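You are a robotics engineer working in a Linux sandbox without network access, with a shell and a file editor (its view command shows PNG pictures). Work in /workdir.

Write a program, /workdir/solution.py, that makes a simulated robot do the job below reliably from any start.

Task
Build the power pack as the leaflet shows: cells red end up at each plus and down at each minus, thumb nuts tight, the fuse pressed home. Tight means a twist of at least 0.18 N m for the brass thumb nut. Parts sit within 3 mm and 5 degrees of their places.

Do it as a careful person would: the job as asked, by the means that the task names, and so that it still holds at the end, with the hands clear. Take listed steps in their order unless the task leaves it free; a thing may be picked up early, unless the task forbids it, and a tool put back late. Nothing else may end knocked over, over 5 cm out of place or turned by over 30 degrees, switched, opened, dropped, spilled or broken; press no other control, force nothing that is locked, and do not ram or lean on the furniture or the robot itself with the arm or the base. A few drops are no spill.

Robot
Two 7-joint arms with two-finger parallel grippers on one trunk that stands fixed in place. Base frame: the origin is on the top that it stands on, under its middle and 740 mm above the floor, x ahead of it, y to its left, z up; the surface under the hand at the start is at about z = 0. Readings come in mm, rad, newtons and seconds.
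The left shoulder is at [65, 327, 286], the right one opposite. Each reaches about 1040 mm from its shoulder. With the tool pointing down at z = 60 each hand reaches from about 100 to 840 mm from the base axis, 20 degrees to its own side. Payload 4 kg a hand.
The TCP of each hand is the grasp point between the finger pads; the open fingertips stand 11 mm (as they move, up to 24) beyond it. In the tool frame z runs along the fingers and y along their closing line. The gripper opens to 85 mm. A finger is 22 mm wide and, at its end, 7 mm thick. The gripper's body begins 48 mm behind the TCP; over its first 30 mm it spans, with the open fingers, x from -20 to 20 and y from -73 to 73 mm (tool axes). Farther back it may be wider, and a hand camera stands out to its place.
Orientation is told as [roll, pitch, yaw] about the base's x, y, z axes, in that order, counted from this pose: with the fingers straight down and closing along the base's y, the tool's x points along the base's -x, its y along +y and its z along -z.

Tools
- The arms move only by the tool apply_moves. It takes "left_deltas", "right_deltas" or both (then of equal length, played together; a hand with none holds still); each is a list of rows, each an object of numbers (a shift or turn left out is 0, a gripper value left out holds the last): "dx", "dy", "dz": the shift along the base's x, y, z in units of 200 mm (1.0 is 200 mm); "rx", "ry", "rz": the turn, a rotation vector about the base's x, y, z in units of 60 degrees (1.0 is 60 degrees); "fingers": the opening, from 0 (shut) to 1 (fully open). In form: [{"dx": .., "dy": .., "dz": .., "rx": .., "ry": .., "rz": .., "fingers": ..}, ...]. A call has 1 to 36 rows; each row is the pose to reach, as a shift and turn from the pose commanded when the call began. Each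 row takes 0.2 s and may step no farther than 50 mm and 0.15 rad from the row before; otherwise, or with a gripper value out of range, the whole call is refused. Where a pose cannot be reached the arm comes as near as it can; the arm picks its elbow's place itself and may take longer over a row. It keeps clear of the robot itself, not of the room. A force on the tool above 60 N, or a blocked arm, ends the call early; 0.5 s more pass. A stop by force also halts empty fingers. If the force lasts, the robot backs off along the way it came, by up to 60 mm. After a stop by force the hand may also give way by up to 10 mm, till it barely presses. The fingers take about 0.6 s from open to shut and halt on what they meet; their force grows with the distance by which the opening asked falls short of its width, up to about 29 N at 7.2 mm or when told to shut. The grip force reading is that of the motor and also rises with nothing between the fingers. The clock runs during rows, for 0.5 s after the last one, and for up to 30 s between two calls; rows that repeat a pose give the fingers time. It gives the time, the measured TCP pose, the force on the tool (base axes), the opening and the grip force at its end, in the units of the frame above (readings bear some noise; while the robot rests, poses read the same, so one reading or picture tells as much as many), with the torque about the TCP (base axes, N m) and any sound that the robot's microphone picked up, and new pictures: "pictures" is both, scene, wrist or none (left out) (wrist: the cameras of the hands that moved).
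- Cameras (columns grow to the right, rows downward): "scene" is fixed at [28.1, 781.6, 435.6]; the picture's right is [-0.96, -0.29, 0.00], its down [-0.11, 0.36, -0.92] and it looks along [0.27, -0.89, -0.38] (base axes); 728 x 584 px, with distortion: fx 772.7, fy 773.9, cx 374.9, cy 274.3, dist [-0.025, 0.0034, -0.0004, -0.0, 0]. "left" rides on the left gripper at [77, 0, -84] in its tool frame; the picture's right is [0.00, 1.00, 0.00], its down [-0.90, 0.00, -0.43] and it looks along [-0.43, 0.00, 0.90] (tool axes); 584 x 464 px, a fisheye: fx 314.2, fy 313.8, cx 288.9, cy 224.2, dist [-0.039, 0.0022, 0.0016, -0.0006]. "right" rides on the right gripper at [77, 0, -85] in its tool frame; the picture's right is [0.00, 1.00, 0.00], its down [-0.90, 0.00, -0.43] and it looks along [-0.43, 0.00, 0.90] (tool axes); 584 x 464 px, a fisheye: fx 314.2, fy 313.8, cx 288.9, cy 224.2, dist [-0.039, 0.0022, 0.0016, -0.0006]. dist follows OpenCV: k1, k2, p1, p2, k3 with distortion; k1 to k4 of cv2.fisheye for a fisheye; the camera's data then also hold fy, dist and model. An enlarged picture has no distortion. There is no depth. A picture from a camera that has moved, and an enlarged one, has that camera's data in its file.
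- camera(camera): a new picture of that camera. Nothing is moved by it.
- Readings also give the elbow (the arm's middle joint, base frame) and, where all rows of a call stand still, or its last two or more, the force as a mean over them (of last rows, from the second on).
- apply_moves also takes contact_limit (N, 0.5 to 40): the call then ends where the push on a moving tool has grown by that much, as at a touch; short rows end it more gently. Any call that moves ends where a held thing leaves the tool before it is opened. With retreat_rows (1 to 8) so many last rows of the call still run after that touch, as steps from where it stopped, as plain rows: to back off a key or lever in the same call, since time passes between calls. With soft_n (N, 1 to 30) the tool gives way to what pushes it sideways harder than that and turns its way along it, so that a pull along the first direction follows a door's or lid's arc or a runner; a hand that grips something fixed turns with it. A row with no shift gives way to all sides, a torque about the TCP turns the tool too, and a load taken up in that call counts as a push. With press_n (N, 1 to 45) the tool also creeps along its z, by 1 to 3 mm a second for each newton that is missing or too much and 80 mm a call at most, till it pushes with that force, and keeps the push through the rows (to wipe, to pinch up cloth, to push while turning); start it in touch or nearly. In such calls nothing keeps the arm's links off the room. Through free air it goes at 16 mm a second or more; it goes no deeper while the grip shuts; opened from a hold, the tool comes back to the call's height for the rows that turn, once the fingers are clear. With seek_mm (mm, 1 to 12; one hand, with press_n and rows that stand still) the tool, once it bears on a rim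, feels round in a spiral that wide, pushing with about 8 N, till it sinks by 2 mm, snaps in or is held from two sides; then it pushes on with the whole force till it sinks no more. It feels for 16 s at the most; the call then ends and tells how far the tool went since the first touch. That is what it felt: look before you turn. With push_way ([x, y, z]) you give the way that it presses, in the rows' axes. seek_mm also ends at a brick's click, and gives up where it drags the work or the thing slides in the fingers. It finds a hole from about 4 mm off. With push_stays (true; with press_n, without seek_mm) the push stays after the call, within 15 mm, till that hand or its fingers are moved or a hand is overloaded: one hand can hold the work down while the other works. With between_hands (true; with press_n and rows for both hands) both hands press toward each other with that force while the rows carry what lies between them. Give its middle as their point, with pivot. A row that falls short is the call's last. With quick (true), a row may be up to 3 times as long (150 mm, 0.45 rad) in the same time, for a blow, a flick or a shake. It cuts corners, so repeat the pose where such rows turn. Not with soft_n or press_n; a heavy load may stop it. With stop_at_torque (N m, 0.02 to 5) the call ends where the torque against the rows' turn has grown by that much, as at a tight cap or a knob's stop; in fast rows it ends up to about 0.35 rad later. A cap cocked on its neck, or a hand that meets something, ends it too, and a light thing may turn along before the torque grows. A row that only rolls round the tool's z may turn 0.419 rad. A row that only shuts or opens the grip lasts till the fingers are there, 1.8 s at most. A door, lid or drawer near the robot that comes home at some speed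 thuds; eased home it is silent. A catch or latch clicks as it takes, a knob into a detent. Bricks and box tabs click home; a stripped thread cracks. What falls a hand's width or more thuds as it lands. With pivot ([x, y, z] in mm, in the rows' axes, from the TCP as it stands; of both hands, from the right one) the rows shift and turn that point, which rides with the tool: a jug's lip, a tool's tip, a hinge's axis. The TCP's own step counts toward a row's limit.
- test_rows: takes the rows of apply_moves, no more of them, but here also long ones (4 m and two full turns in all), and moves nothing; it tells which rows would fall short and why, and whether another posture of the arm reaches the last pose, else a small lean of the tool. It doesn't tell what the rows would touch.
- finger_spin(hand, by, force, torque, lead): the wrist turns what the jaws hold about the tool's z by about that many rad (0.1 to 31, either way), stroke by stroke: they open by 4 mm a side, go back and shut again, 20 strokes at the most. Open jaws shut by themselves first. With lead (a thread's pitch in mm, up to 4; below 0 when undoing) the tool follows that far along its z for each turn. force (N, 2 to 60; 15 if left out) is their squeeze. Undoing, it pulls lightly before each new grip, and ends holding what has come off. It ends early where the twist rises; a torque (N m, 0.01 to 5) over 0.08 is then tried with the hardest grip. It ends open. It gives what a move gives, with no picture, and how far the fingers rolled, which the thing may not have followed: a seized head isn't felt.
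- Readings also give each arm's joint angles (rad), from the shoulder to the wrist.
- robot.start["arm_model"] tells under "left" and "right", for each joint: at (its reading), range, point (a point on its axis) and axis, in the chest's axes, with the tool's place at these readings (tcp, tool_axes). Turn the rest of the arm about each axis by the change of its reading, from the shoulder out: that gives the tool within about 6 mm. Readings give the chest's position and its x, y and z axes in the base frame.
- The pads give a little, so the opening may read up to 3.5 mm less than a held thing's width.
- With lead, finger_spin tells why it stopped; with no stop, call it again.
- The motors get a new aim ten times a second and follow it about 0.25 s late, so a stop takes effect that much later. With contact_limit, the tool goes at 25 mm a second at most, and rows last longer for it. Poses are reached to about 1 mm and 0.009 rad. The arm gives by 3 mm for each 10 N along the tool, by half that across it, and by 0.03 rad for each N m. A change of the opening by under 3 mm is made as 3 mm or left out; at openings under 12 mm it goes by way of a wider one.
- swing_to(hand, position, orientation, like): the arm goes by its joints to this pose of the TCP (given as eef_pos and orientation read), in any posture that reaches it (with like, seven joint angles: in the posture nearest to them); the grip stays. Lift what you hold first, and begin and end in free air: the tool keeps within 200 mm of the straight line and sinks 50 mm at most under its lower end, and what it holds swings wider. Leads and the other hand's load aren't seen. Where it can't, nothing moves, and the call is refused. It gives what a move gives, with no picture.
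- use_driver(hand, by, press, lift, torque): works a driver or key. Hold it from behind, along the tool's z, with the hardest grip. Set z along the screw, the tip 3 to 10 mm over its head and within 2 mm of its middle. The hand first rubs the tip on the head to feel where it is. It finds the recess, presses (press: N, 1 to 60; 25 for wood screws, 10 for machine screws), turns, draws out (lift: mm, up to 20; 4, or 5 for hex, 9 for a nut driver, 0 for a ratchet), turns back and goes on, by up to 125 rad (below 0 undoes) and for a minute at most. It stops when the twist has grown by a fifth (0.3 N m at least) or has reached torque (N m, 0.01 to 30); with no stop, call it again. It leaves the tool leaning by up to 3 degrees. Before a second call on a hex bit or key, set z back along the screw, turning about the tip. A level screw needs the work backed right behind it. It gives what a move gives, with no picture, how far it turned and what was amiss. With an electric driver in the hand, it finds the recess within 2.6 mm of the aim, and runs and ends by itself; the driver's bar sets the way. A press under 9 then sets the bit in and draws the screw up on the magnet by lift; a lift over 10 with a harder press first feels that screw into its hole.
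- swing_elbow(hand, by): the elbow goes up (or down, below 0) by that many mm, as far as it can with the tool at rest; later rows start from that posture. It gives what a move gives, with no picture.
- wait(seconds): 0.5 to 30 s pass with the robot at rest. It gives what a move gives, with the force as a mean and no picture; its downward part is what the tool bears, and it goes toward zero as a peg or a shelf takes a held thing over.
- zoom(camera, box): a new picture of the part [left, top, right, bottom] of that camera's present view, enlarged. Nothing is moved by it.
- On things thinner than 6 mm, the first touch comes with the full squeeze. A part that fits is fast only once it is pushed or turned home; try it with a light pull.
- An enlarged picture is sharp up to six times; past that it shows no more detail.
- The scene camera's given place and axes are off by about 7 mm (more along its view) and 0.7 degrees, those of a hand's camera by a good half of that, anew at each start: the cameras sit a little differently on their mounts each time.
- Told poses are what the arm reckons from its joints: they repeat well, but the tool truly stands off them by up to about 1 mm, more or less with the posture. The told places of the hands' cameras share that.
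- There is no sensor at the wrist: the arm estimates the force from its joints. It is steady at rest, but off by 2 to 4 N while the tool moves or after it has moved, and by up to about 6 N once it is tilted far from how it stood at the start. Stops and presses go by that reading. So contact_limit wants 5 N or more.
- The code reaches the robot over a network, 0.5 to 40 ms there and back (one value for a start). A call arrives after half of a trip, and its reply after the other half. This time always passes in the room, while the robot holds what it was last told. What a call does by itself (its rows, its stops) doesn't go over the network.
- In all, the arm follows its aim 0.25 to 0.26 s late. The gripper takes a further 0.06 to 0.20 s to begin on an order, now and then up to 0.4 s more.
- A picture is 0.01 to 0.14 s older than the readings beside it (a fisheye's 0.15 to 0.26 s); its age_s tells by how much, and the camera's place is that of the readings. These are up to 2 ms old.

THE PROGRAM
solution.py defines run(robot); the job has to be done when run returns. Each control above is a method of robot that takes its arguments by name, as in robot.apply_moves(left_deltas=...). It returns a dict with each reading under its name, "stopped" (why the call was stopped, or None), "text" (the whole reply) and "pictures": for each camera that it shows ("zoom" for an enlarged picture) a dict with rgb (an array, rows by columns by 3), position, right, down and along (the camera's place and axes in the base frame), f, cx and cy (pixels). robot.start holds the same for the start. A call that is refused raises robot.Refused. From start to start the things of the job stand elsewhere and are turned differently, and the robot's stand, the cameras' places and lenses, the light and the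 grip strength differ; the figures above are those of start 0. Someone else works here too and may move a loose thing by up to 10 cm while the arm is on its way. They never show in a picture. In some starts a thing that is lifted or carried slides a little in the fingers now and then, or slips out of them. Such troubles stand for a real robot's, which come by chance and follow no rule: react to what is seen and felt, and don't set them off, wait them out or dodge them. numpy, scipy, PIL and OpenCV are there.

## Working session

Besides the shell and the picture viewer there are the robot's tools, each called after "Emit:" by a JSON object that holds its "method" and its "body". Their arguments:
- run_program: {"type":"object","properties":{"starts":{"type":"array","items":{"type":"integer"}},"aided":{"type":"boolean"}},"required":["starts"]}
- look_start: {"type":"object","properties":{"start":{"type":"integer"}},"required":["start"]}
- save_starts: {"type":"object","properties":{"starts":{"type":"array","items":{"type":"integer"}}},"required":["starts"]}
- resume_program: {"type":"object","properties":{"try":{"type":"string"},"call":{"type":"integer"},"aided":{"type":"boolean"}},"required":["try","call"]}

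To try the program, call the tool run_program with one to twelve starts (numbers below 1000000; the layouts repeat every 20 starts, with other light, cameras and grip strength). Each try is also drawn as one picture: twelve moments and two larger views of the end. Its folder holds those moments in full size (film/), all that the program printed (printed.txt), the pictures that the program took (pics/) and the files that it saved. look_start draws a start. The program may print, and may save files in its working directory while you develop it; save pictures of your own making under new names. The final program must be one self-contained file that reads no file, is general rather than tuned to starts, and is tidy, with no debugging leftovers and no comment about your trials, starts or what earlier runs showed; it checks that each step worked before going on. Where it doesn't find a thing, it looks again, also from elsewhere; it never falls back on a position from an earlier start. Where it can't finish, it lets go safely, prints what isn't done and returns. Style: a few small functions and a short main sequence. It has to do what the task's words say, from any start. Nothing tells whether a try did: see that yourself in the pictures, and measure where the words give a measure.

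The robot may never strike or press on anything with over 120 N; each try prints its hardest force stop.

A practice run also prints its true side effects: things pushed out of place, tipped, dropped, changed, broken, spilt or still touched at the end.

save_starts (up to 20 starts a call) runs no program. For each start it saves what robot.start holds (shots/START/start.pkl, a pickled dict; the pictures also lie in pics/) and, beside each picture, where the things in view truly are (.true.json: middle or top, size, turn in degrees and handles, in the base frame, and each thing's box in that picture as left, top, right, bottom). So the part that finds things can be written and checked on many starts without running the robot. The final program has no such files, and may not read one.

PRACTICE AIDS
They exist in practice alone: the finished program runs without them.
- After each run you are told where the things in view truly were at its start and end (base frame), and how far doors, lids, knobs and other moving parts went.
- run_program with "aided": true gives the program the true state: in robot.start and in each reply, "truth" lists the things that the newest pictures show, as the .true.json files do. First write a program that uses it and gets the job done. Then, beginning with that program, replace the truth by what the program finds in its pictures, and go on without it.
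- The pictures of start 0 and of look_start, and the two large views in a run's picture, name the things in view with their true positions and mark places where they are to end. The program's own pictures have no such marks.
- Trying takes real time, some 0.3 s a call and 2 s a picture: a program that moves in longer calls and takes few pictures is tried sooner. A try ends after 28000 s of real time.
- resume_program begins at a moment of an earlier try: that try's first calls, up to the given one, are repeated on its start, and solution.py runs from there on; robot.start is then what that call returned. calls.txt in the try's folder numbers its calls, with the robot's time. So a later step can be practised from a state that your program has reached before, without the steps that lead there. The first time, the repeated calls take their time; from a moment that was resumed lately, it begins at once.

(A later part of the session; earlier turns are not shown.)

```bash
cd /workdir && wc -l src/* && cat src/g_job.py
```

```text
  229 src/a_shapes.py
  169 src/b_vision.py
  136 src/c_find.py
  224 src/d_arm.py
  106 src/e_plan.py
  264 src/f_bench.py
  346 src/g_job.py
 1474 total


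# ---------------------------------------------------------------- the job

STROKE, PITCH = 3 * 2 * np.pi / 14, 0.8
NUT_STARTED, NUT_HOME = PLATE_TOP + 14.5, PLATE_TOP + 9.7
FUSE_SEAT = frame((0, 0, PLATE_TOP + 20.6), UP * np.pi / 2)


def resting_places(bench, part, goals):
    """Poses for a part on bare spots, each with the cost of going on to the goals, if need be by standing it up."""
    kind, room, spots, places = part.kind, bench.room(part), bench.bare_spots(part), []
    stable = [rest for rest in kind.rests if kind is not FUSE or Part(kind, rest).top < 10]
    for spot in spots[::len(spots) // 5 + 1]:
        stages = []
        for there in (Part(kind, shifted(rest, spot)) for rest in stable[:1] + stable[1::2]):
            onward = make_plans(bench.arms, there, goals if there.upright else goals + stages, room) if goals else []
            poses = [(onward[0].cost + 2 if onward else 60, there.pose @ turn) for turn in kind.turns]
            places += poses
            stages += poses if onward and there.upright else []
    return places


def first_plan(bench, part, goals, along):
    """The best plan for a part that the arm can follow."""
    for plan in make_plans(bench.arms, part, goals, bench.room(part), along)[:60:2]:
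        arm = plan.arm
        bench.call_on(arm)
        there, on = arm.route(arm.aim, hover_over(plan.grasp), 150), arm.route(plan.grasp, plan.end, 170)
        if arm.can_follow(there + [plan.grasp] * 3 + on + [plan.end] * 3):
            return plan
    return None


def choose(bench, kind, goals):
    """Picks a part that has fallen on the pack, or else the one that needs the least turning.

    Gives a plan that takes it to a goal or, failing that, to a better place, if there is any.
    """
    parts = sorted((p for p in bench.loose if p.kind is kind), key=lambda p: -round(p.pose[2, 2] * goals[0][1][2, 2]))
    parts = [part for part in parts if bench.is_over_pack(part.at)] or parts
    if not parts:
        raise Again(f"no {kind.name} is to be seen")
    stages = {}
    for along, by_stages, (i, part) in product((0, 1 / 3, -1 / 3, 1 / 6, -1 / 6), (False, True), enumerate(parts)):
        if by_stages and i not in stages:
            stages[i] = resting_places(bench, part, goals)
        plan = first_plan(bench, part, stages[i] if by_stages else goals, along)
        if plan:
            return plan
    return None


def shove(bench, part):
    """Slides a part that cannot be grasped toward the middle of the table with the shut fingertips."""
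    with_it, without_it, options = bench.room(), bench.room(part), []
    for arm, way, turn, lean in product(bench.arms, ring(2, 0, corners=12), spins(4), LEANS[:7]):
        behind = part.at + way * (np.min((part.body - part.at) @ way) - 18)
        tips = axes([*behind[:2], part.low + 3 + 11 * abs(lean)], way, -UP) @ turn @ frame(turn=Y * lean)
        start = backed_off(tips, fingertip(0))
        cost = awkwardness(arm, [start, shifted(start, UP * CARRY)], 0, with_it) + norm(behind + way * 60 - X * 300) / 5
        if cost < np.inf and gap(part.balls + [*way * 40, 0], without_it.balls) > 0:
            options.append((cost + awkwardness(arm, [shifted(start, way * 50)], 0, without_it), arm, start, way))
    cost, arm, start, way = min(options, key=lambda option: option[0])
    if cost < np.inf and not bench.is_over_pack(part.at):
        bench.call_on(arm)
        arm.grip(0)
        arm.travel(shifted(start, UP * 60))
        arm.feel(start, 7)
        arm.move(shifted(arm.aim, UP * 2 + way * 50), 8, contact_limit=7)


def confirmed_plan(bench, kind, goals):
    """A plan for a part whose pose a close look has confirmed."""
    plan, seen = choose(bench, kind, goals), []
    while plan and not any(apart(plan.part.pose, part.pose) < 0.01 for part in seen):
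        plan.arm.travel(hover_over(plan.grasp))
        seen.append(bench.measure(plan.arm, plan.part))
        plan = choose(bench, kind, goals)
    if plan:
        return plan
    bench.bumps.clear()
    if seen:
        shove(bench, seen[-1])
    else:
        bench.misses += [part for part in bench.loose if part.kind is kind]
    raise Again(f"no {kind.name} is within reach")


def fetch(bench, kind, goals):
    """Takes a part and lifts it. Where the fingers meet something else, that place is noted."""
    _, arm, part, grasp, _ = confirmed_plan(bench, kind, goals)
    held = Part(kind, inv(grasp) @ part.pose)
    opening = held.span + PLAY
    arm.grip(opening)
    arm.travel(hover_over(grasp))
    arm.reach(backed_off(grasp, (max(part.top, 25) - grasp[2, 3] + 28) / np.cos(lean_of(grasp))))
    if arm.feel(grasp, 7) < 3.5:
        arm.grip(0)
    if not arm.holds(held):
        if arm.read("grip_width") > held.span:
            tips = [(x, y * (opening / 2 + 3.5), fingertip(opening)) for x in (-7, 7) for y in (-1, 1)]
            bench.bumps += [(*tip, 3) for tip in apply(arm.pose, tips)]
        arm.grip(opening)
        raise Again(f"the fingers did not close on the {kind.name}")
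    bench.forget(part)
    arm.held = Part(kind, inv(arm.pose) @ part.pose)
    arm.held.pose[1, 3] = held.pose[1, 3]
    arm.rise()
    bench.measure_held(arm)
    return arm


def best_placing(bench, arm, goals):
    options = placings(arm, arm.held, goals, bench.room())
    return min(options, key=lambda option: option[0] + detour(arm, option[1]), default=(0, None))[1]


def let_go(arm):
    arm.grip(arm.read("grip_width") + 9)
    arm.held = None
    arm.rise()


def put_down(bench, arm, goals=()):
    """Sets the held part on a bare spot, so that it rests there or, failing that, just as it is held."""
    part = Part(arm.held.kind, arm.aim @ arm.held.pose)
    as_held = [(100, shifted(part.kind.grounded(shifted(part.pose, -part.at)), s)) for s in bench.bare_spots(part)]
    tool = best_placing(bench, arm, resting_places(bench, part, goals) + as_held)
    if tool is None:
        raise Again(f"there is no way to put the {part.kind.name} down")
    arm.travel(shifted(tool, UP * 40))
    arm.feel(shifted(tool, UP * -8), 6)
    bench.loose.insert(0, Part(part.kind, arm.pose @ arm.held.pose))
    let_go(arm)


def carry_to(bench, kind, seat):
    """Brings a part of this kind over its seat, by way of a bare spot if need be. Gives the arm and the turned seat."""
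    goals = [(0, bench.chassis.pose @ seat @ turn) for turn in kind.turns]
    if bench.busy_arm.held and (bench.attempt % 2 == 0 or not bench.busy_arm.holds(bench.busy_arm.held)):
        put_down(bench, bench.busy_arm, goals)
    for _ in range(4):
        arm = bench.busy_arm if bench.busy_arm.held else fetch(bench, kind, goals)
        tool = best_placing(bench, arm, goals)
        if tool is not None:
            arm.travel(shifted(tool, UP * (arm.height(tool) + 8 - tool[2, 3])))
            return arm, inv(bench.chassis.pose) @ tool @ arm.held.pose
        put_down(bench, arm, goals)
    raise Again(f"the {kind.name} cannot be brought to its seat")


def line_up(bench, arm, seat, entry):
    """Measures the seat and the held part, and brings it to where it enters. Gives the tool's pose at the seat."""
    hover, kind = arm.aim, arm.held.kind
    if kind is PLATE:
        arm.reach(hover @ frame((0, 75, 0)))
    bench.measure_pack(arm)
    if kind is PLATE:
        arm.reach(hover)
    if kind is NUT:
        studs = Part(STUD_TIPS, bench.chassis.pose)
        view = bench.look(arm, studs, rod(20, PLATE_TOP, STUD_TOP, seat[0, 3]))
        bench.chassis = Part(CHASSIS, fit(view, studs, (2, 2, 0.01, 0.001, 0.001, 0.001), 2).part.pose)
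    bench.measure_held(arm)
    nudge = apply(spin(2.4 * bench.attempt), X * 1.2 * (bench.attempt > 3))
    tool = shifted(bench.chassis.pose @ seat @ inv(arm.held.pose), nudge)
    arm.reach(shifted(tool, UP * (entry + 3)), contact_limit=14)
    return tool


def install(bench, kind, seat, entry):
    """Sets a part on its seat, which it enters over the last `entry` mm."""
    arm, seat = carry_to(bench, kind, seat)
    tool = line_up(bench, arm, seat, entry)
    if arm.feel(shifted(tool, UP * -2), 7) > 2 + entry / 2:
        raise Again(f"the {kind.name} does not go in")
    let_go(arm)
    bench.fitted.append((kind, seat))
    bench.check_seated(arm, kind, seat)


def stand_over(bench, place, turns, swing=0.0):
    """Brings an upright hand over a place on the pack, in a turn from which it can swing both ways."""
    def cost(option):
        arm, tool = option[0], bench.chassis.pose @ frame(place) @ option[1]
        poses = [shifted(tool, UP * 50) @ spin(angle) for angle in np.linspace(-swing, swing, 5)]
        return awkwardness(arm, poses, 40, bench.room()) + detour(arm, tool)

    arm, turn = min(product(bench.arms, [DOWN @ turn for turn in turns]), key=cost)
    bench.call_on(arm)
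    arm.travel(shifted(bench.chassis.pose @ frame(place) @ turn, UP * 60))
    bench.measure_pack(arm)
    return arm, bench.chassis.pose @ frame(place) @ turn


def run_down(arm, square):
    """Spins a nut down in strokes that clear the terminals, until two in a row stop at the torque."""
    stops = 0
    for _ in range(45):
        stroke = STROKE / 2 if stops else STROKE
        arm.reach(square @ spin(-stroke / 2))
        reply = arm.call("finger_spin", hand=arm.name, by=stroke, force=15, torque=0.22, lead=PITCH)
        arm.aim, stops = arm.pose, stops + 1 if "torque" in (reply["stopped"] or "") else 0
        if stops == 2:
            return
    raise Again("the nut does not come tight")


def tighten(bench, x):
    """Screws a nut down, then gives it a last firm turn while pressing on it, so that the pack cannot turn along."""
    arm, tool = stand_over(bench, (x, 0, PLATE_TOP + 6.5), spins(2), STROKE / 2)
    square = backed_off(tool, fingertip(NUT.width))
    arm.grip(38)
    arm.reach(shifted(square, UP * 20))
    if arm.feel(square, 7) > 3.5:
        raise Again("the fingers met something on the way to the nut")
    run_down(arm, square)
    arm.reach(square @ spin(-0.35))
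    arm.grip(0)
    arm.move(shifted(arm.aim, UP * -4))
    arm.follow(line(arm.aim, arm.aim @ spin(0.9), turn_step=0.03), stop_at_torque=0.4)
    arm.grip(38)
    arm.rise()
    bench.check_seated(arm, NUT, frame((x, 0, NUT_HOME)))


def fit_nut(bench, x):
    seat = frame((x, 0, NUT_STARTED))
    if not bench.adopt(NUT, seat):
        install(bench, NUT, seat, STUD_TOP + 9.7 - NUT_STARTED)
    tighten(bench, x)


def find_slot(arm, tool, across):
    """Dabs the fuse's blades on the holder, side by side, till they sink a little deeper than on its rim."""
    rim = 0
    for offset in (2.4, 0, 1.2, -1.2, 2.4, -2.4, 0.6, -0.6, 1.8, -1.8, 3.6, -3.6, 4.8, -4.8):
        goal = shifted(tool, across * offset)
        arm.reach(shifted(goal, UP * 13))
        height = arm.feel(goal, 6)
        rim = max(rim, height)
        if 2.2 < rim - height < 5 and height > 1.5:
            return goal
        arm.reach(shifted(goal, UP * 13))
    raise Again("the fuse does not find its slot")


def plug_fuse(bench):
    """Pushes the fuse in, and lets go only once it has snapped in or withstands a light pull."""
    arm, seat = carry_to(bench, FUSE, FUSE_SEAT)
    tool = find_slot(arm, line_up(bench, arm, seat, 10), (bench.chassis.pose @ seat)[:3, 0])
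    arm.move(shifted(tool, UP * -16), 8, contact_limit=24)
    if "snap" not in arm.readings["text"]:
        arm.move(arm.pose)
        if not arm.move(shifted(arm.aim, UP * 9), 8, contact_limit=6):
            raise Again("the fuse does not snap in")
        arm.move(shifted(arm.aim, UP * -6), 8, contact_limit=10)
    let_go(arm)
    bench.fitted.append((FUSE, seat))


def press_fuse(bench):
    """Presses the fuse home with the shut fingertips."""
    arm, tool = stand_over(bench, apply(FUSE_SEAT, UP * 10.6), spins(12))
    touch = backed_off(tool, fingertip(0))
    arm.grip(0)
    arm.reach(shifted(touch, UP * 12))
    arm.move(shifted(touch, UP * -16), 4, contact_limit=30)
    arm.reach(shifted(touch, UP * 40), 12)
    arm.grip(60)
    bench.check_seated(arm, FUSE, FUSE_SEAT)


def fit_fuse(bench):
    if not bench.adopt(FUSE, FUSE_SEAT):
        plug_fuse(bench)
    press_fuse(bench)


def set_up(bench):
    for arm in bench.arms:
        bench.calibrate(arm)
    bench.survey()
    holders = [part.at[:2] for part in bench.loose if part.kind is CELL and part.upright]
    bench.bumps += [(*point, 4) for x, y in holders for point in ring(20, BOARD_TOP + 12, x, y, 8)]


def clear_away(bench):
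    for arm in sorted(bench.arms, key=lambda arm: arm.parked):
        if arm.held:
            put_down(bench, arm)
        bench.park(arm)


def recover(bench):
    """After a mishap: lifts the hand clear and finds out anew where things are."""
    arm = bench.busy_arm
    if arm.read("grip_width") < 3:
        arm.held = None
    elif not arm.held:
        arm.grip(arm.read("grip_width") + 4)
    arm.rise()
    if not arm.held:
        arm.grip(85)
    bench.find_pack(arm)
    if not arm.held:
        bench.survey()


def insist(bench, action, *arguments):
    """Does a step, anew after each mishap; tells whether it worked in the end."""
    fitted = list(bench.fitted)
    for attempt in range(14):
        bench.attempt, bench.fitted = attempt, list(fitted)
        try:
            if attempt:
                recover(bench)
            action(bench, *arguments)
            return True
        except (Again, ValueError, IndexError, cv2.error) as trouble:
            print(f"Trouble: {trouble}.")
    return False


def steps():
    """The leaflet's steps in their order: a name, an action and its arguments."""
    yield "finding the parts", set_up
    for sign, attitude, columns in (("plus", STANDING, COLUMNS[::2]), ("minus", FLIPPED, COLUMNS[1::2])):
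        for x, y in product(columns, ROWS):
            yield f"a cell at {sign}", install, CELL, frame((x, y, 40.3)) @ attitude, BLOCK_TOP - 7.5
    for x in STUDS:
        yield "a spacer tube", install, TUBE, frame((x, 0, 38.3)), STUD_TOP - 4
    yield "the contact plate", install, PLATE, frame((0, 0, PLATE_TOP)), STUD_TOP - PLATE_TOP + 4
    for x in STUDS:
        yield "a thumb nut", fit_nut, x
    yield "the fuse", fit_fuse


def run(robot):
    bench, to_do = Bench(robot), list(steps())
    while to_do and insist(bench, *to_do[0][1:]):
        to_do.pop(0)
    insist(bench, clear_away)
    if to_do:
        print("Not done:", "; ".join(step[0] for step in to_do))
```

```bash
cd /workdir && cat src/f_bench.py
```

```text
# ---------------------------------------------------------------- knowing where things are

NEEDED = {PLATE: 1, CELL: 8, FUSE: 1, NUT: 2, TUBE: 2}
SUPPORTS = np.array([0, BOARD_TOP, 20, PLATE_TOP])
MOVED = (8, 8, 6, 0.01, 0.01, 0.15)
RESTING = (6, 6, 0.01, 0.001, 0.001, 0.2)
LEVEL = (6, 6, 5, 0.002, 0.002, 0.2)
TILTED = (6, 6, 6, 0.15, 0.15, 0.2)
GRIPPED = (2, 1, 0.4, 0.01, 0.01, 0.01)
SLID = (3, 1, 3, 0.01, 0.01, 0.01)


class Bench:
    """What is known of the things on the table, and the two arms that look at them."""

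    def __init__(self, robot):
        readings = dict(robot.start)
        self.arms = [Arm(robot, name, readings) for name in ("left", "right")]
        self.chassis, self.leaflet, self.spots = None, X * 450, []
        self.loose, self.fitted, self.misses, self.bumps = [], [], [], []
        self.surveys, self.attempt = 0, 0

    @property
    def busy_arm(self):
        return min(self.arms, key=lambda arm: (not arm.held, arm.parked))

    def pack(self):
        return [self.chassis] + [Part(kind, self.chassis.pose @ seat) for kind, seat in self.fitted]

    def others(self, part=None):
        return [p for p in self.loose + self.pack()
                if not (part and p.kind is part.kind and apart(p.pose, part.pose) < 10)]

    def forget(self, part):
        self.loose = [p for p in self.loose if apart(p.pose, part.pose) > 1]

    def room(self, part=None):
        return Room(np.vstack([ROBOT_BODY, *self.bumps] + [p.balls for p in self.others(part)]), self.leaflet)

    def bare_spots(self, part):
        """The places that are free for a part, the nearest first."""
        balls = self.room(part).balls
        return sorted((s for s in self.spots if gap(np.array([[*s, 0]]), balls) > 50), key=lambda s: norm(s - part.at))

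    def park(self, arm):
        if not arm.parked:
            arm.travel(frame((165, 600 * arm.side, 330), UP * -1.9 * arm.side) @ DOWN)
            arm.parked = True

    def call_on(self, arm):
        for other in self.arms:
            if other is not arm:
                self.park(other)
        arm.parked = False
        if abs(arm.read("joint angles")[0]) > 2:
            arm.unwind()

    def overlook(self, arm, x, y, twist):
        self.call_on(arm)
        arm.travel(arm.pointing_down(np.array([x, y, 270]), twist))
        return arm.view()

    def look(self, arm, part, points=None, margin=8):
        """An enlarged view of a part, with all that is known to stand before it."""
        hiders = [p.body for p in self.others(part) if p.kind not in (CHASSIS, PLATE)] if self.chassis else []
        hiders += [apply(arm.pose, arm.held.body)] if arm.held else []
        return arm.zoom(part.body if points is None else apply(part.pose, points), margin).behind(hiders)

    def shade(self, view):
        """Notes that the fitted parts hide what lies well behind them, though not what lies on them."""
        return view.behind([apply(part.pose, piece) for part in self.pack()[1:]
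                            for piece in (PLATE_TILES if part.kind is PLATE else [part.kind.body])], -30)

    def is_over_pack(self, points):
        return np.all(abs(apply(inv(self.chassis.pose), points)[..., :2]) < (85, 45), axis=-1)

    def table(self, view, kind, height):
        """The places near a view's camera where a kind of part may be."""
        places = grid((70, 620), (-560, 480), height, max(2.5, kind.width / 14))
        ahead, aside, _ = (places - self.leaflet).T
        in_front = (ahead < 0) | (abs(aside) > LEAFLET_WIDTH / 2)
        return places[in_front & (norm((places - view.at)[:, :2], axis=1) < 330)]

    def sightings(self, view, kind):
        """Finds of a kind on the table and, once something has gone amiss, of fallen ones on each level of the pack."""
        self.shade(view).behind([part.body for part in self.pack() if part.kind.colour is kind.colour])
        places = self.table(view, kind, 20 if kind is PLATE and self.surveys == 1 else BOARD_TOP)
        on_pack, fallen = self.is_over_pack(places), [rest for rest in kind.rests if Part(kind, rest).top < 40]
        finds = scan(view, kind, places if self.surveys > 1 else places[~on_pack], kind.rests)
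        for level in (BLOCK_TOP, PLATE_TOP, PLATE_TOP + 10) if self.surveys > 1 and on_pack.any() else ():
            finds += scan(view, kind, places[on_pack] + UP * (level - BOARD_TOP), fallen)
        return [find for find in finds if find.score > 0.1]

    def landmark(self):
        """The part by which the pack is seen best, and its seat."""
        return next(((kind, seat) for kind, seat in self.fitted if kind is PLATE), (CHASSIS, STANDING))

    def measure_pack(self, arm, guess=None):
        """Measures the pack from close by. Its wells repeat, so a poor fit is also tried one column along."""
        kind, seat = self.landmark()
        part = guess or Part(kind, self.chassis.pose @ seat)
        view = self.look(arm, part, None if kind is PLATE else block(140, 64, 4, 50))
        found = search(view, around(part, 9), 0.75, MOVED, 8)
        if found.score < 0.88:
            slips = [frame(X * x) @ turn for x in (-25, 25) for turn in spins(1 if self.fitted else 2)]
            along = search(view, [Part(kind, found.part.pose @ slip) for slip in slips], 0.88, MOVED, 4)
            found = along if along.score > found.score + 0.08 else found
        if not self.fitted:
            found = fit(view, way_round(view, found.part), MOVED, 2)
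        if found.score < (0.75 if guess else 0.56):
            raise Again("the pack is not where it was")
        self.chassis = Part(CHASSIS, found.part.pose @ inv(seat))
        return found

    def guesses_of_pack(self, view):
        kind, seat = self.landmark()
        rests = kind.rests
        if self.chassis:
            yield None
        if self.fitted:
            rests = [rest for rest in rests if rest[:3, 0] @ self.chassis.pose[:3, 0] > -0.1]
        for find in scan(view, kind, self.table(view, kind, Part(kind, seat).low), rests)[:4]:
            yield find.part

    def find_pack(self, arm):
        """Looks for the pack from above, from one place after another."""
        for x, y, twist in ((290, 0, 0.6), (230, -40, -0.8), (360, 60, -1.2), (300, -120, 1.4), (300, 120, 1.4)):
            for guess in self.guesses_of_pack(self.overlook(arm, x, y, twist)):
                with suppress(Again):
                    return self.measure_pack(arm, guess)
        raise Again("the chassis is not to be seen")

    def calibrate(self, arm):
        """Finds how the hand's camera sits, from views of the chassis all round."""
        self.find_pack(arm)
        fits, (x, y, _) = [], self.chassis.at
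        for twist, offset, height in ((2, 55, 190), (0.7, -55, 150), (-0.7, 55, 150), (-2, -55, 190)):
            with suppress(Again):
                arm.travel(arm.pointing_down(np.array([max(x, 215), y, height]), twist) @ frame((-15, offset, 0)))
                fits.append(self.measure_pack(arm))
                arm.mount, misfit = solve_mount(fits, arm.told_mount)
        if len(fits) < 3 or misfit > 2:
            raise Again("the views of the chassis do not agree")

    def survey(self):
        """Looks the whole table over, from other angles each time."""
        turn, shift = 0.5 * np.sin(2.4 * self.surveys), 50 * np.sin(1.7 * self.surveys)
        self.surveys += 1
        self.take_stock([self.overlook(arm, 300 + shift, y * arm.side, twist + turn)
                         for arm in sorted(self.arms, key=lambda arm: arm.parked)
                         for y, twist in ((20, -0.6), (250, -1.2), (250, 1.5))])

    def take_stock(self, views):
        """Lists the parts that are still to be fitted."""
        self.leaflet, self.loose, spots = find_leaflet(views), [], list(plain_spots(views))
        self.spots = spots if len(spots) > 15 else spots + self.spots
        for kind, needed in NEEDED.items():
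            missing = needed - sum(fitted is kind for fitted, _ in self.fitted)
            finds = cross_check(views, [self.sightings(view, kind) for view in views]) if missing else []
            for part, score, view in sorted(finds, key=self.doubt):
                if missing and score > 0.2 and self.is_vacant(part) and view.shows(part.at, view.project(part.at)):
                    self.loose.append(part)
                    views = [view.behind([] if kind is PLATE else [part.body]) for view in views]
                    missing -= 1

    def doubt(self, find):
        unlikely = int(find.part.upright == (find.part.kind is FUSE)) + int(self.is_over_pack(find.part.at))
        return 0.1 * unlikely + 0.2 * sum(alike(find.part, miss) for miss in self.misses) - find.score

    def is_vacant(self, part):
        return all(gap(part.balls, other.balls) > -4 for other in self.others() if other.kind is not CHASSIS)

    def measure(self, arm, part):
        """Looks at a loose part from close by and corrects what is known of it."""
        view = self.shade(self.look(arm, part, margin=30))
        self.forget(part)
        found = self.identify(view, part)
        if found.score < 0.55:
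            self.misses.append(part)
            raise Again(f"the {part.kind.name} is not where it was")
        self.loose.insert(0, found.part)
        return found.part

    def identify(self, view, part):
        """The best fit round a part's last known place, whichever way up it now is, even if it leans on something."""
        def likeliest(rests):
            finds = scan(view, part.kind, grid((-28, 29), (-28, 29), 0, 2) + [*part.at[:2], part.low], rests)
            return {attitude_of(find.part): find.part for find in finds[::-1] if self.is_vacant(find.part)}

        guesses = [part, *likeliest(part.kind.rests).values()]
        fits = [refine(view, guess) for guess in guesses]
        if max(found.score for found in fits) < 0.65:
            fits += [refine(view, leaning) for guess in guesses[1:] for leaning in likeliest(leanings(guess)).values()]
        found = max(fits, key=merit)
        righted = way_round(view, found.part)
        return found if righted is found.part else refine(view, righted)

    def measure_held(self, arm):
        view = arm.zoom(apply(arm.pose, arm.held.body), 10)
        found = fit_held(view if arm.held.kind is PLATE else View(view.data, arm.pose, arm.mount), arm.held)
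        if found.score < 0.4 or not arm.holds(arm.held):
            raise Again(f"the {arm.held.kind.name} is not in the fingers as it was")
        arm.held = Part(arm.held.kind, inv(arm.pose) @ found.part.pose)

    def check_seated(self, arm, kind, seat):
        self.measure_pack(arm)
        part = Part(kind, self.chassis.pose @ seat)
        view = self.look(arm, part)
        found = fit(view, part, (3, 3, 0.01, 0.03, 0.03, 0.2), 3, max(BLOCK_TOP, part.floor))
        if found.score < 0.45 or apart(found.part.pose, part.pose) * np.cos(lean_of(arm.pose)) > 2.6:
            raise Again(f"the {kind.name} is not in its seat")
        if way_round(view, found.part) is not found.part:
            raise Again(f"the {kind.name} is the wrong way round")

    def adopt(self, kind, seat):
        """Counts a part as fitted if it was seen on its seat: it may be fast there and must not be lifted."""
        for part in self.loose:
            if part.kind is kind and part.upright and apart(part.pose, self.chassis.pose @ seat) < 12:
                self.forget(part)
                self.fitted.append((kind, seat))
                return True
        return False


def attitude_of(part):
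    return round(part.pose[2, 2]), abs(part.pose[2, 1]) > 0.9


def merit(found):
    """A fit's score. An upturned nut or fuse looks like an upright one but for its underside, so that decides."""
    kind, pose = found.part
    if kind in UNDERSIDES and pose[2, 2] < -0.85:
        return found.score + fit(found.source.view, Part(UNDERSIDES[kind], pose), RESTING, 1.4).score - 0.4
    return found.score


def fit_held(view, held):
    """How a part sits in the fingers: much as it sat, unless it has clearly slid, or swung about the pads."""
    def swung(angle):
        return Part(held.kind, view.tool @ frame(UP * 12, Y * angle) @ frame(UP * -12) @ held.pose)

    tool, ray = view.tool, swung(0).at - view.at
    found = fit(view, swung(0), GRIPPED, 1.4, basis=axes(ray, unit(np.cross(ray, tool[:3, 0])), unit(ray)))
    sunk = [Part(held.kind, shifted(swung(0).pose, way * by)) for by in (4, 8, 12) for way in (tool[:3, 2], -UP)]
    slid = around(swung(0), 4, tool @ frame(turn=X * np.pi / 2)) + sunk
    turned = [swung(angle * way) for angle in (0.1, 0.2, 0.3, 0.4, 0.5, 0.6) for way in (1, -1)]
    for guesses, good in ((slid, 0.75), (turned, 0.55)):
        if found.score < good:
            moved = search(view, guesses, 0.9, SLID, 3, basis=tool)
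            found = moved if moved.score > max(0.55, found.score + 0.12) else found
    return found


def refine(view, guess):
    """A part's exact pose. It is taken to rest level on the table or a board unless it clearly doesn't."""
    turned = [Part(guess.kind, frame(guess.at, UP * angle) @ shifted(guess.pose, -guess.at)) for angle in (0.15, -0.15)]
    level = search(view, [guess] + turned + around(guess, 3)[1:], 0.85, LEVEL, 4, guess.floor)
    drop, ray = min(SUPPORTS - level.part.low, key=abs), level.part.at - view.at
    resting = fit(view, Part(guess.kind, shifted(level.part.pose, ray / ray[2] * drop)), RESTING, 2, guess.floor)
    tilted = search(view, [level.part, guess], 0.8, TILTED, 6, guess.floor)
    choices = [(resting, 0.2 * (abs(drop) < 3)), (level, 0.1), (tilted, 0)]
    return max(choices, key=lambda choice: choice[0].score + choice[1])[0]
```

```bash
cd /workdir && cat src/a_shapes.py src/b_vision.py
```

```text
"""Builds the power pack: cells, spacers, contact plate, thumb nuts, fuse.

Each part is found with the hand cameras, measured by fitting its outline to an
enlarged picture, measured again in the fingers and then set on its seat.
Lengths are in mm, angles in rad, and a pose is a 4 x 4 matrix.
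"""
from collections import namedtuple
from contextlib import suppress
from itertools import product

import cv2
import numpy as np
from numpy.linalg import inv, norm
from scipy import ndimage
from scipy.spatial.transform import Rotation


    """A step went wrong; it can be tried anew after another look."""


# ---------------------------------------------------------------- geometry

X, Y, UP = np.eye(3)


def unit(v):
    return np.asarray(v, float) / np.maximum(norm(v, axis=-1, keepdims=True), 1e-9)


def frame(at=(0, 0, 0), turn=(0, 0, 0)):
    pose = np.eye(4)
    pose[:3, :3], pose[:3, 3] = cv2.Rodrigues(np.asarray(turn, float))[0], at
    return pose


def axes(at, y, z):
    pose = frame(at)
    pose[:3, :3] = np.transpose([np.cross(y, z), y, z])
    return pose


def spin(angle):
    return frame(turn=UP * angle)


def spins(count, span=2 * np.pi):
    return [spin(span * i / count) for i in range(count)]


def apply(pose, points):
    return np.asarray(points) @ pose[:3, :3].T + pose[:3, 3]


def shifted(pose, by):
    return frame(by) @ pose


def turn_between(a, b):
    return Rotation.from_matrix(b[:3, :3] @ a[:3, :3].T).as_rotvec()


def apart(a, b):
    return norm(a[:3, 3] - b[:3, 3])


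def angle_between(u, v):
    return np.arctan2(norm(np.cross(u, v)), u @ v)


def ring(size, z, x=0, y=0, corners=24):
    a = np.arange(corners) * 2 * np.pi / corners
    return np.c_[x + size / 2 * np.cos(a), y + size / 2 * np.sin(a), np.full(corners, z)]


def rod(size, low, high, x=0, y=0, corners=24):
    return np.vstack([ring(size, z, x, y, corners) for z in (low, high)])


def block(length, width, low, high, x=0, y=0):
    return np.array(list(product((x - length / 2, x + length / 2), (y - width / 2, y + width / 2), (low, high))))


def bounds(points):
    return points.min(0), points.max(0)


# ---------------------------------------------------------------- the parts

LIGHT, RED, MAGENTA, YELLOW, WARM = unit([[1, 1, 1], [2, -1, -1], [1, -2, 1], [1, 1, -2], [1, 0, -1]])
DARK, GREEN, STEEL, ANY = -LIGHT, -MAGENTA, unit(LIGHT - 1.5 * MAGENTA), np.zeros(3)

# A convex patch whose outline shows in a picture: its corners, the colour in which it differs
# from what is around it, and the way that it must face the camera (longer: from more sides).
Patch = namedtuple("Patch", "corners colour facing", defaults=[None])
ABOVE = UP * 4
COLUMNS, ROWS, STUDS = (-37.5, -12.5, 12.5, 37.5), (-18, 18), (-68, 68)
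BOARD_TOP, BLOCK_TOP, PLATE_TOP, STUD_TOP, LEAFLET_WIDTH = 8, 27, 76.8, 89.4, 420
STANDING, FLIPPED = np.eye(4), frame(turn=X * np.pi)


class Kind:
    """A sort of part: its looks, its body (also as balls), the attitudes in which it can rest and its symmetry.

    The fingers take it by `hold`, and where it stands their tips go down to `tips` above its origin. A holder may
    hide `sunk` of its foot, and its own `solids` hide what lies behind them.
    """

    def __init__(self, name, patches, body, balls=(), rests=(), symmetry=1, hold=None, tips=0, sunk=-9, solids=()):
        self.name, self.patches, self.body, self.tips, self.sunk = name, patches, body, tips, sunk
        self.balls, self.width, self.turns = np.array(balls, float), np.ptp(body[:, 1]), spins(symmetry)
        self.hold, self.solids = body if hold is None else hold, [bounds(solid) for solid in solids]
        self.colour, self.rests = patches[0].colour, [self.grounded(rest) for rest in rests]

    def grounded(self, attitude):
        return shifted(attitude, -UP * apply(attitude, self.body)[:, 2].min())


def lying(count, span=2 * np.pi):
    return [turn @ frame(turn=Y * np.pi / 2) for turn in spins(count, span)]


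def stick(radius, low, high, x=0):
    return [(x, 0, z, radius) for z in np.linspace(low + radius, high - radius, int((high - low) / radius))]


def slab(length, width, z, radius, step):
    xs, ys = (np.linspace(radius - s / 2, s / 2 - radius, int(s / step) + 1) for s in (length, width))
    return [(x, y, z, radius) for x in xs for y in ys]


CELL_BODY = np.vstack([rod(18.3, -31.5, 31.5), rod(16.3, -32.5, 32.5)])
CELL = Kind("cell", [
    Patch(CELL_BODY, MAGENTA), Patch(np.vstack([rod(18.15, 24.5, 31.5), ring(16.2, 32.5)]), WARM),
    Patch(ring(7.6, 32.7), STEEL, ABOVE), Patch(ring(13.35, -32.7), STEEL, -ABOVE),
], CELL_BODY, stick(9, -32.5, 32.5), [STANDING, FLIPPED] + lying(24), symmetry=24, tips=14.5, sunk=17)

TUBE = Kind("spacer tube", [
    Patch(rod(14, -34.3, 34.3), ANY), Patch(ring(6, 33), DARK, UP * 1.5), Patch(ring(6, -33), DARK, -UP * 1.5),
], rod(14, -34.3, 34.3), stick(7, -34.3, 34.3), [STANDING] + lying(12, np.pi), symmetry=24, tips=16.3)

FUSE_HOLDER, TERMINALS = block(34, 11.5, 0, 10), [block(14, 14, 0, 12, x) for x in (-39, 39)]
PLATE = Kind("contact plate", [
    Patch(block(160, 56, -4, 0), GREEN),
    Patch(TERMINALS[0], RED), Patch(TERMINALS[1], MAGENTA), Patch(FUSE_HOLDER, MAGENTA),
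    *[Patch(ring(7, 0, x), MAGENTA, UP * 1.5) for x in STUDS],
    *[Patch(block(42.2, 12, 0.1, 0.1, x, y), MAGENTA, ABOVE) for x in (-25, 25) for y in (-19, 19)],
], np.vstack([block(160, 56, -4, 0), *TERMINALS]), slab(160, 56, -2, 3, 9) + slab(92, 14, 5, 7, 12), spins(72),
    hold=FUSE_HOLDER, tips=1.5, solids=[FUSE_HOLDER, *TERMINALS])
PLATE_TILES = [block(20, 28, -4, 0, x, y) for x in range(-70, 71, 20) for y in (-14, 14)]

NUT_DISC, NUT_HUB = np.vstack([rod(26, -5.6, 4.8, corners=14), rod(25.4, -6, 5.2, corners=14)]), ring(14.6, -9.7)
NUT = Kind("thumb nut", [
    Patch(rod(25.9, -5.8, 5, corners=14), YELLOW),
    Patch(ring(25.6, 5.2, corners=14), ANY, ABOVE), Patch(ring(6.2, 5.1, corners=14), DARK, ABOVE),
    Patch(ring(25.6, -6, corners=14), ANY, -ABOVE), Patch(ring(5.7, -8.5, corners=14), DARK, -ABOVE),
    Patch(NUT_HUB, ANY, -ABOVE),
], np.vstack([NUT_DISC, NUT_HUB]), [(*p, 6) for p in ring(15, 0, corners=8)], [STANDING, FLIPPED] + lying(12),
    symmetry=14, hold=NUT_DISC, tips=-2.4)

FUSE_BODY = np.vstack([block(8.6, 28.4, -10.2, 10.2), block(7.8, 29.2, -10.2, 10.2), block(7.8, 28.4, -10.6, 10.6)])
FUSE_BLADES = [block(0.8, 8.3, -19.7, -10.7, 0, y) for y in (-8.2, 8.2)]
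FUSE = Kind("fuse", [
    Patch(FUSE_BODY, YELLOW), *[Patch(blade, ANY) for blade in FUSE_BLADES],
], np.vstack([FUSE_BODY, *FUSE_BLADES]), [(0, y, z, 4.5) for y in (-10, -3, 3, 10) for z in (-15, -7, 0, 6)],
    lying(24) + [turn @ end for end in (STANDING, FLIPPED) for turn in spins(12, np.pi)]
    + [rest @ spin(np.pi / 2) for rest in lying(24)], symmetry=2, tips=-3.4, sunk=10, solids=[FUSE_BODY])

CHASSIS = Kind("chassis", [
    Patch(block(104, 64, 4, BLOCK_TOP), DARK), Patch(block(169.2, 89, 4, 4), ANY),
    *[Patch(block(20.1, 12, BLOCK_TOP, BLOCK_TOP, x), c, ABOVE) for x, c in zip(COLUMNS, (RED, LIGHT) * 2)],
    *[Patch(ring(10, 7.8, x, y, 12), LIGHT, UP * 1.03) for x in COLUMNS for y in ROWS],
    *[Patch(ring(2.9, STUD_TOP, x, 0, 12), LIGHT, UP * 1.3) for x in STUDS],
], block(170, 90, 0, 4), slab(170, 90, 0, 4, 9) + slab(104, 64, 18, 9, 12)
    + stick(3, 0, STUD_TOP, -68) + stick(3, 0, STUD_TOP, 68), spins(72))

STUD_TIPS = Kind("studs", [
    *[Patch(np.vstack([rod(5, PLATE_TOP + 1, STUD_TOP - 1.2, x, 0, 12), ring(2.9, STUD_TOP, x, 0, 12)]), MAGENTA)
      for x in STUDS],
], block(141, 5, PLATE_TOP, STUD_TOP))

# What shows of a part only when it is upside down.
UNDERSIDES = {
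    NUT: Kind("hub", [Patch(NUT_HUB, ANY)], NUT_HUB),
    FUSE: Kind("blades", [Patch(blade, ANY) for blade in FUSE_BLADES], np.vstack(FUSE_BLADES)),
}

# Parts that look much the same end for end: points at which they are red, and the turn that swaps their ends.
RED_MARKS = {
    CELL: (ring(12, 30), FLIPPED), PLATE: (ring(8, 10, -39), spin(np.pi)),
    CHASSIS: (np.vstack([block(13, 8, BLOCK_TOP, BLOCK_TOP, x) for x in COLUMNS[::2]]), spin(np.pi)),
}


class Part(namedtuple("Part", "kind pose")):
    """A thing at a pose."""

    @property
    def at(self):
        return self.pose[:3, 3]

    @property
    def body(self):
        return apply(self.pose, self.kind.body)

    @property
    def balls(self):
        return np.c_[apply(self.pose, self.kind.balls[:, :3]), self.kind.balls[:, 3]]

    @property
    def low(self):
        return self.body[:, 2].min()

    @property
    def top(self):
        return self.body[:, 2].max()

    @property
    def span(self):
        """Its width between the fingers, if its pose is told in the tool's frame."""
        return np.ptp(apply(self.pose, self.kind.hold)[:, 1])

    @property
    def upright(self):
        return abs(self.pose[2, 2]) > 0.85

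    @property
    def floor(self):
        return self.low + self.kind.sunk if self.upright else -9


# ---------------------------------------------------------------- measuring in pictures

class View:
    """A picture from the camera that sits at `mount` on a tool."""

    def __init__(self, picture, tool, mount):
        self.data, self.rgb = picture, picture["rgb"].astype(np.float32)
        self.tool, self.pose = tool, tool @ mount
        self.at = self.pose[:3, 3]
        self.free = np.full(self.rgb.shape[:2], 1e6, np.float32)

    def local(self, points):
        return (points - self.at) @ self.pose[:3, :3]

    def project(self, points):
        return to_pixels(self.data, self.local(points))

    def sample(self, pixels, image):
        pixels = np.asarray(pixels, np.float32)
        return cv2.remap(image, pixels[..., 0], pixels[..., 1], cv2.INTER_LINEAR, borderMode=cv2.BORDER_REPLICATE)

    def behind(self, bodies, nearer=0):
        """Notes convex bodies that hide what lies behind them."""
        layer = np.full_like(self.free, 1e6)
        for near, body in sorted(((norm(b - self.at, axis=1).min(), b) for b in bodies), key=lambda e: -e[0]):
            if self.local(body)[:, 2].min() > 10:
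                cv2.fillConvexPoly(layer, cv2.convexHull(self.project(body).astype(np.int32)), near - nearer)
        self.free = np.minimum(self.free, cv2.erode(layer, np.ones((7, 7))))
        return self

    def shows(self, points, pixels):
        last = np.array(self.free.shape[::-1]) - 1
        index = np.clip(pixels, 0, last).astype(int)
        inside = np.all((pixels > 4) & (pixels < last - 4), axis=-1)
        return inside & (norm(points - self.at, axis=-1) < self.free[index[..., 1], index[..., 0]])


def to_pixels(lens, points):
    flat, ahead = points[..., :2], points[..., 2:]
    if lens.get("model") == "fisheye":
        a = np.arctan2(norm(flat, axis=-1, keepdims=True), ahead)
        flat = unit(flat) * a * np.polyval([*lens["dist"][::-1], 1], a * a)
    else:
        flat = flat / np.maximum(ahead, 1)
    return flat * [lens["f"], lens.get("fy", lens["f"])] + [lens["cx"], lens["cy"]]


def outline(view, kind, pose, spacing=1.7):
    """Points on the outlines of a part (in its own frame), their outward normals in the picture, and colours."""
    eye, found = apply(inv(pose), view.at), []
    for corners, colour, facing in kind.patches:
        if facing is None or unit(eye - corners.mean(0)) @ facing > 1:
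            pixels = view.project(apply(pose, corners))
            start = cv2.convexHull(pixels.astype(np.float32), returnPoints=False).ravel()
            end = np.roll(start, -1)
            counts = np.maximum(norm(corners[start] - corners[end], axis=1) // spacing, 1).astype(int)
            share = np.concatenate([(np.arange(n) + 0.5) / n for n in counts])[:, None]
            start, end = np.repeat(start, counts), np.repeat(end, counts)
            normals = unit(pixels[end] - pixels[start])[:, ::-1] * [1, -1]
            found.append((corners[start] * (1 - share) + corners[end] * share, normals, np.tile(colour, (len(end), 1))))
    points, normals, colours = (np.vstack(column) for column in zip(*found))
    rays, clear = points + unit(eye - points) * np.arange(1, 40, 2)[:, None, None], np.full(len(points), True)
    for low, high in kind.solids:
        clear &= ~np.all((rays > low + 0.5) & (rays < high - 0.5), axis=2).any(axis=0)
    return points[clear], normals[clear], colours[clear]


def contrast(step, colours):
    """How much of a step in colour goes the expected way; where none is expected, any step counts."""
    return np.where(colours.any(axis=-1), np.sum(step * colours, axis=-1), norm(step, axis=-1) / 2)


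def nearest_edges(view, pixels, normals, colours, reach):
    """Finds along each normal, within about `reach` pixels, the edge of that colour, and its strength."""
    steps, rows = np.arange(-int(reach) - 5, int(reach) + 6), np.arange(len(pixels))
    lines, across = pixels[:, None] + normals[:, None] * steps[:, None], (normals[:, ::-1] * [1, -1])[:, None]
    profile = sum(view.sample(lines + across * side, view.rgb) for side in (-1.5, 0, 1.5)) / 3
    fall = contrast(-ndimage.gaussian_filter1d(np.log(profile + 20), 1, axis=1, order=1), colours[:, None])
    best = np.argmax((fall * np.exp(-0.5 * (steps / reach) ** 2))[:, 3:-3], axis=1) + 3
    strength = fall[rows, best]
    change = norm(ndimage.gaussian_filter1d(profile ** 2.2, 1, axis=1, order=1), axis=2)
    best += np.argmax([change[rows, best + k] for k in range(-2, 3)], axis=0) - 2
    before, peak, after = (change[rows, best + k] for k in (-1, 0, 1))
    offset = steps[best] + np.clip((before - after) / np.minimum(before - 2 * peak + after, -1e-6) / 2, -1, 1)
    return pixels + normals * offset[:, None], strength


class Match:
    """The edges in a view that lie nearest to a part's outline."""

    def __init__(self, view, kind, pose, reach, floor):
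        self.view, self.size = view, norm(pose[:3, 3] - view.at) / view.data["f"]
        points, normals, colours = outline(view, kind, pose)
        world = apply(pose, points)
        pixels = view.project(world)
        edges, strength = nearest_edges(view, pixels, normals, colours, max(2, reach / self.size))
        seen = view.shows(world, pixels) & (world[:, 2] > floor)
        self.points, self.edges, self.normals = (a[seen & (strength > 0.02)] for a in (points, edges, normals))
        self.seen = seen.sum()

    def misfit(self, pose, camera):
        pixels = to_pixels(self.view.data, apply(inv(camera) @ pose, self.points))
        return np.sum((pixels - self.edges) * self.normals, axis=1) * self.size

    def score(self, pose):
        return np.sum(abs(self.misfit(pose, self.view.pose)) < max(0.35, self.size)) / max(self.seen, 30)


def settle(misfit, start, spread, scale):
    """One robust least-squares step for parameters that are expected within `spread` of zero."""
    error, step = misfit(start), np.zeros(len(start))
    slopes = np.transpose([(misfit(start + nudge) - error) / 1e-4 for nudge in np.eye(len(start)) * 1e-4])
    for _ in range(8):
        weighted = slopes.T / (1 + ((error + slopes @ step) / scale) ** 2) ** 2 / max(scale * 2, 0.4) ** 2
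        step = -np.linalg.solve(weighted @ slopes + np.diag(spread ** -2.0), weighted @ error + start / spread ** 2)
    return start + step


Find = namedtuple("Find", "part score source")


def fit(view, part, spread, reach=4, floor=-10, basis=np.eye(4)):
    """Moves a part's outline onto the edges in a view.

    `spread` is how far it may be off, as shifts along and turns about the axes of `basis`.
    The score is the share of its visible outline that lies on an edge in the end.
    """
    def pose_of(c):
        return frame(part.at + basis[:3, :3] @ c[:3], basis[:3, :3] @ c[3:]) @ shifted(part.pose, -part.at)

    change = np.zeros(6)
    for span in [r for r in (10, 8, 6, 4, 4, 3, 2, 2, 1.4, 1, 1, 0.7) if r <= reach]:
        match = Match(view, part.kind, pose_of(change), span, floor)
        change = settle(lambda c: match.misfit(pose_of(c), view.pose), change, np.array(spread, float),
                        max(span, 2 * match.size) / 4)
    return Find(Part(part.kind, pose_of(change)), match.score(pose_of(change)), match)


def search(view, guesses, enough, *arguments, **options):
    """Fits from one guess after another, until a fit is good enough; gives the best."""
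    best = None
    for guess in guesses:
        found = fit(view, guess, *arguments, **options)
        best = found if best is None or found.score > best.score else best
        if best.score > enough:
            break
    return best


def around(part, distance, plane=STANDING):
    shifts = ring(2 * distance, 0, corners=6) @ plane[:3, :3].T
    return [part] + [Part(part.kind, shifted(part.pose, by)) for by in shifts]


def solve_mount(fits, told):
    """From fits of the chassis in several views: how the camera truly sits on the tool, and how far they disagree."""
    def misfit(c):
        chassis, mount, slacks = level @ frame([c[6], c[7], 0], UP * c[8]), frame(c[:3], c[3:6]), c[9:].reshape(-1, 3)
        return np.concatenate([f.source.misfit(shifted(chassis, slack), f.source.view.tool @ told @ mount)
                               for f, slack in zip(fits, slacks)])

    first, change = fits[0].part.pose, np.zeros(9 + 3 * len(fits))
    level = frame([*first[:2, 3], 0], UP * np.arctan2(first[1, 0], first[0, 0]))
    spread = np.array([4, 4, 7, 0.01, 0.01, 0.01, 30, 30, 0.3] + [0.4] * 3 * len(fits))
    for scale in (10, 3, 1, 0.5):
        change = settle(misfit, change, spread, scale)
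    return told @ frame(change[:3], change[3:6]), abs(change[9:]).max()
```

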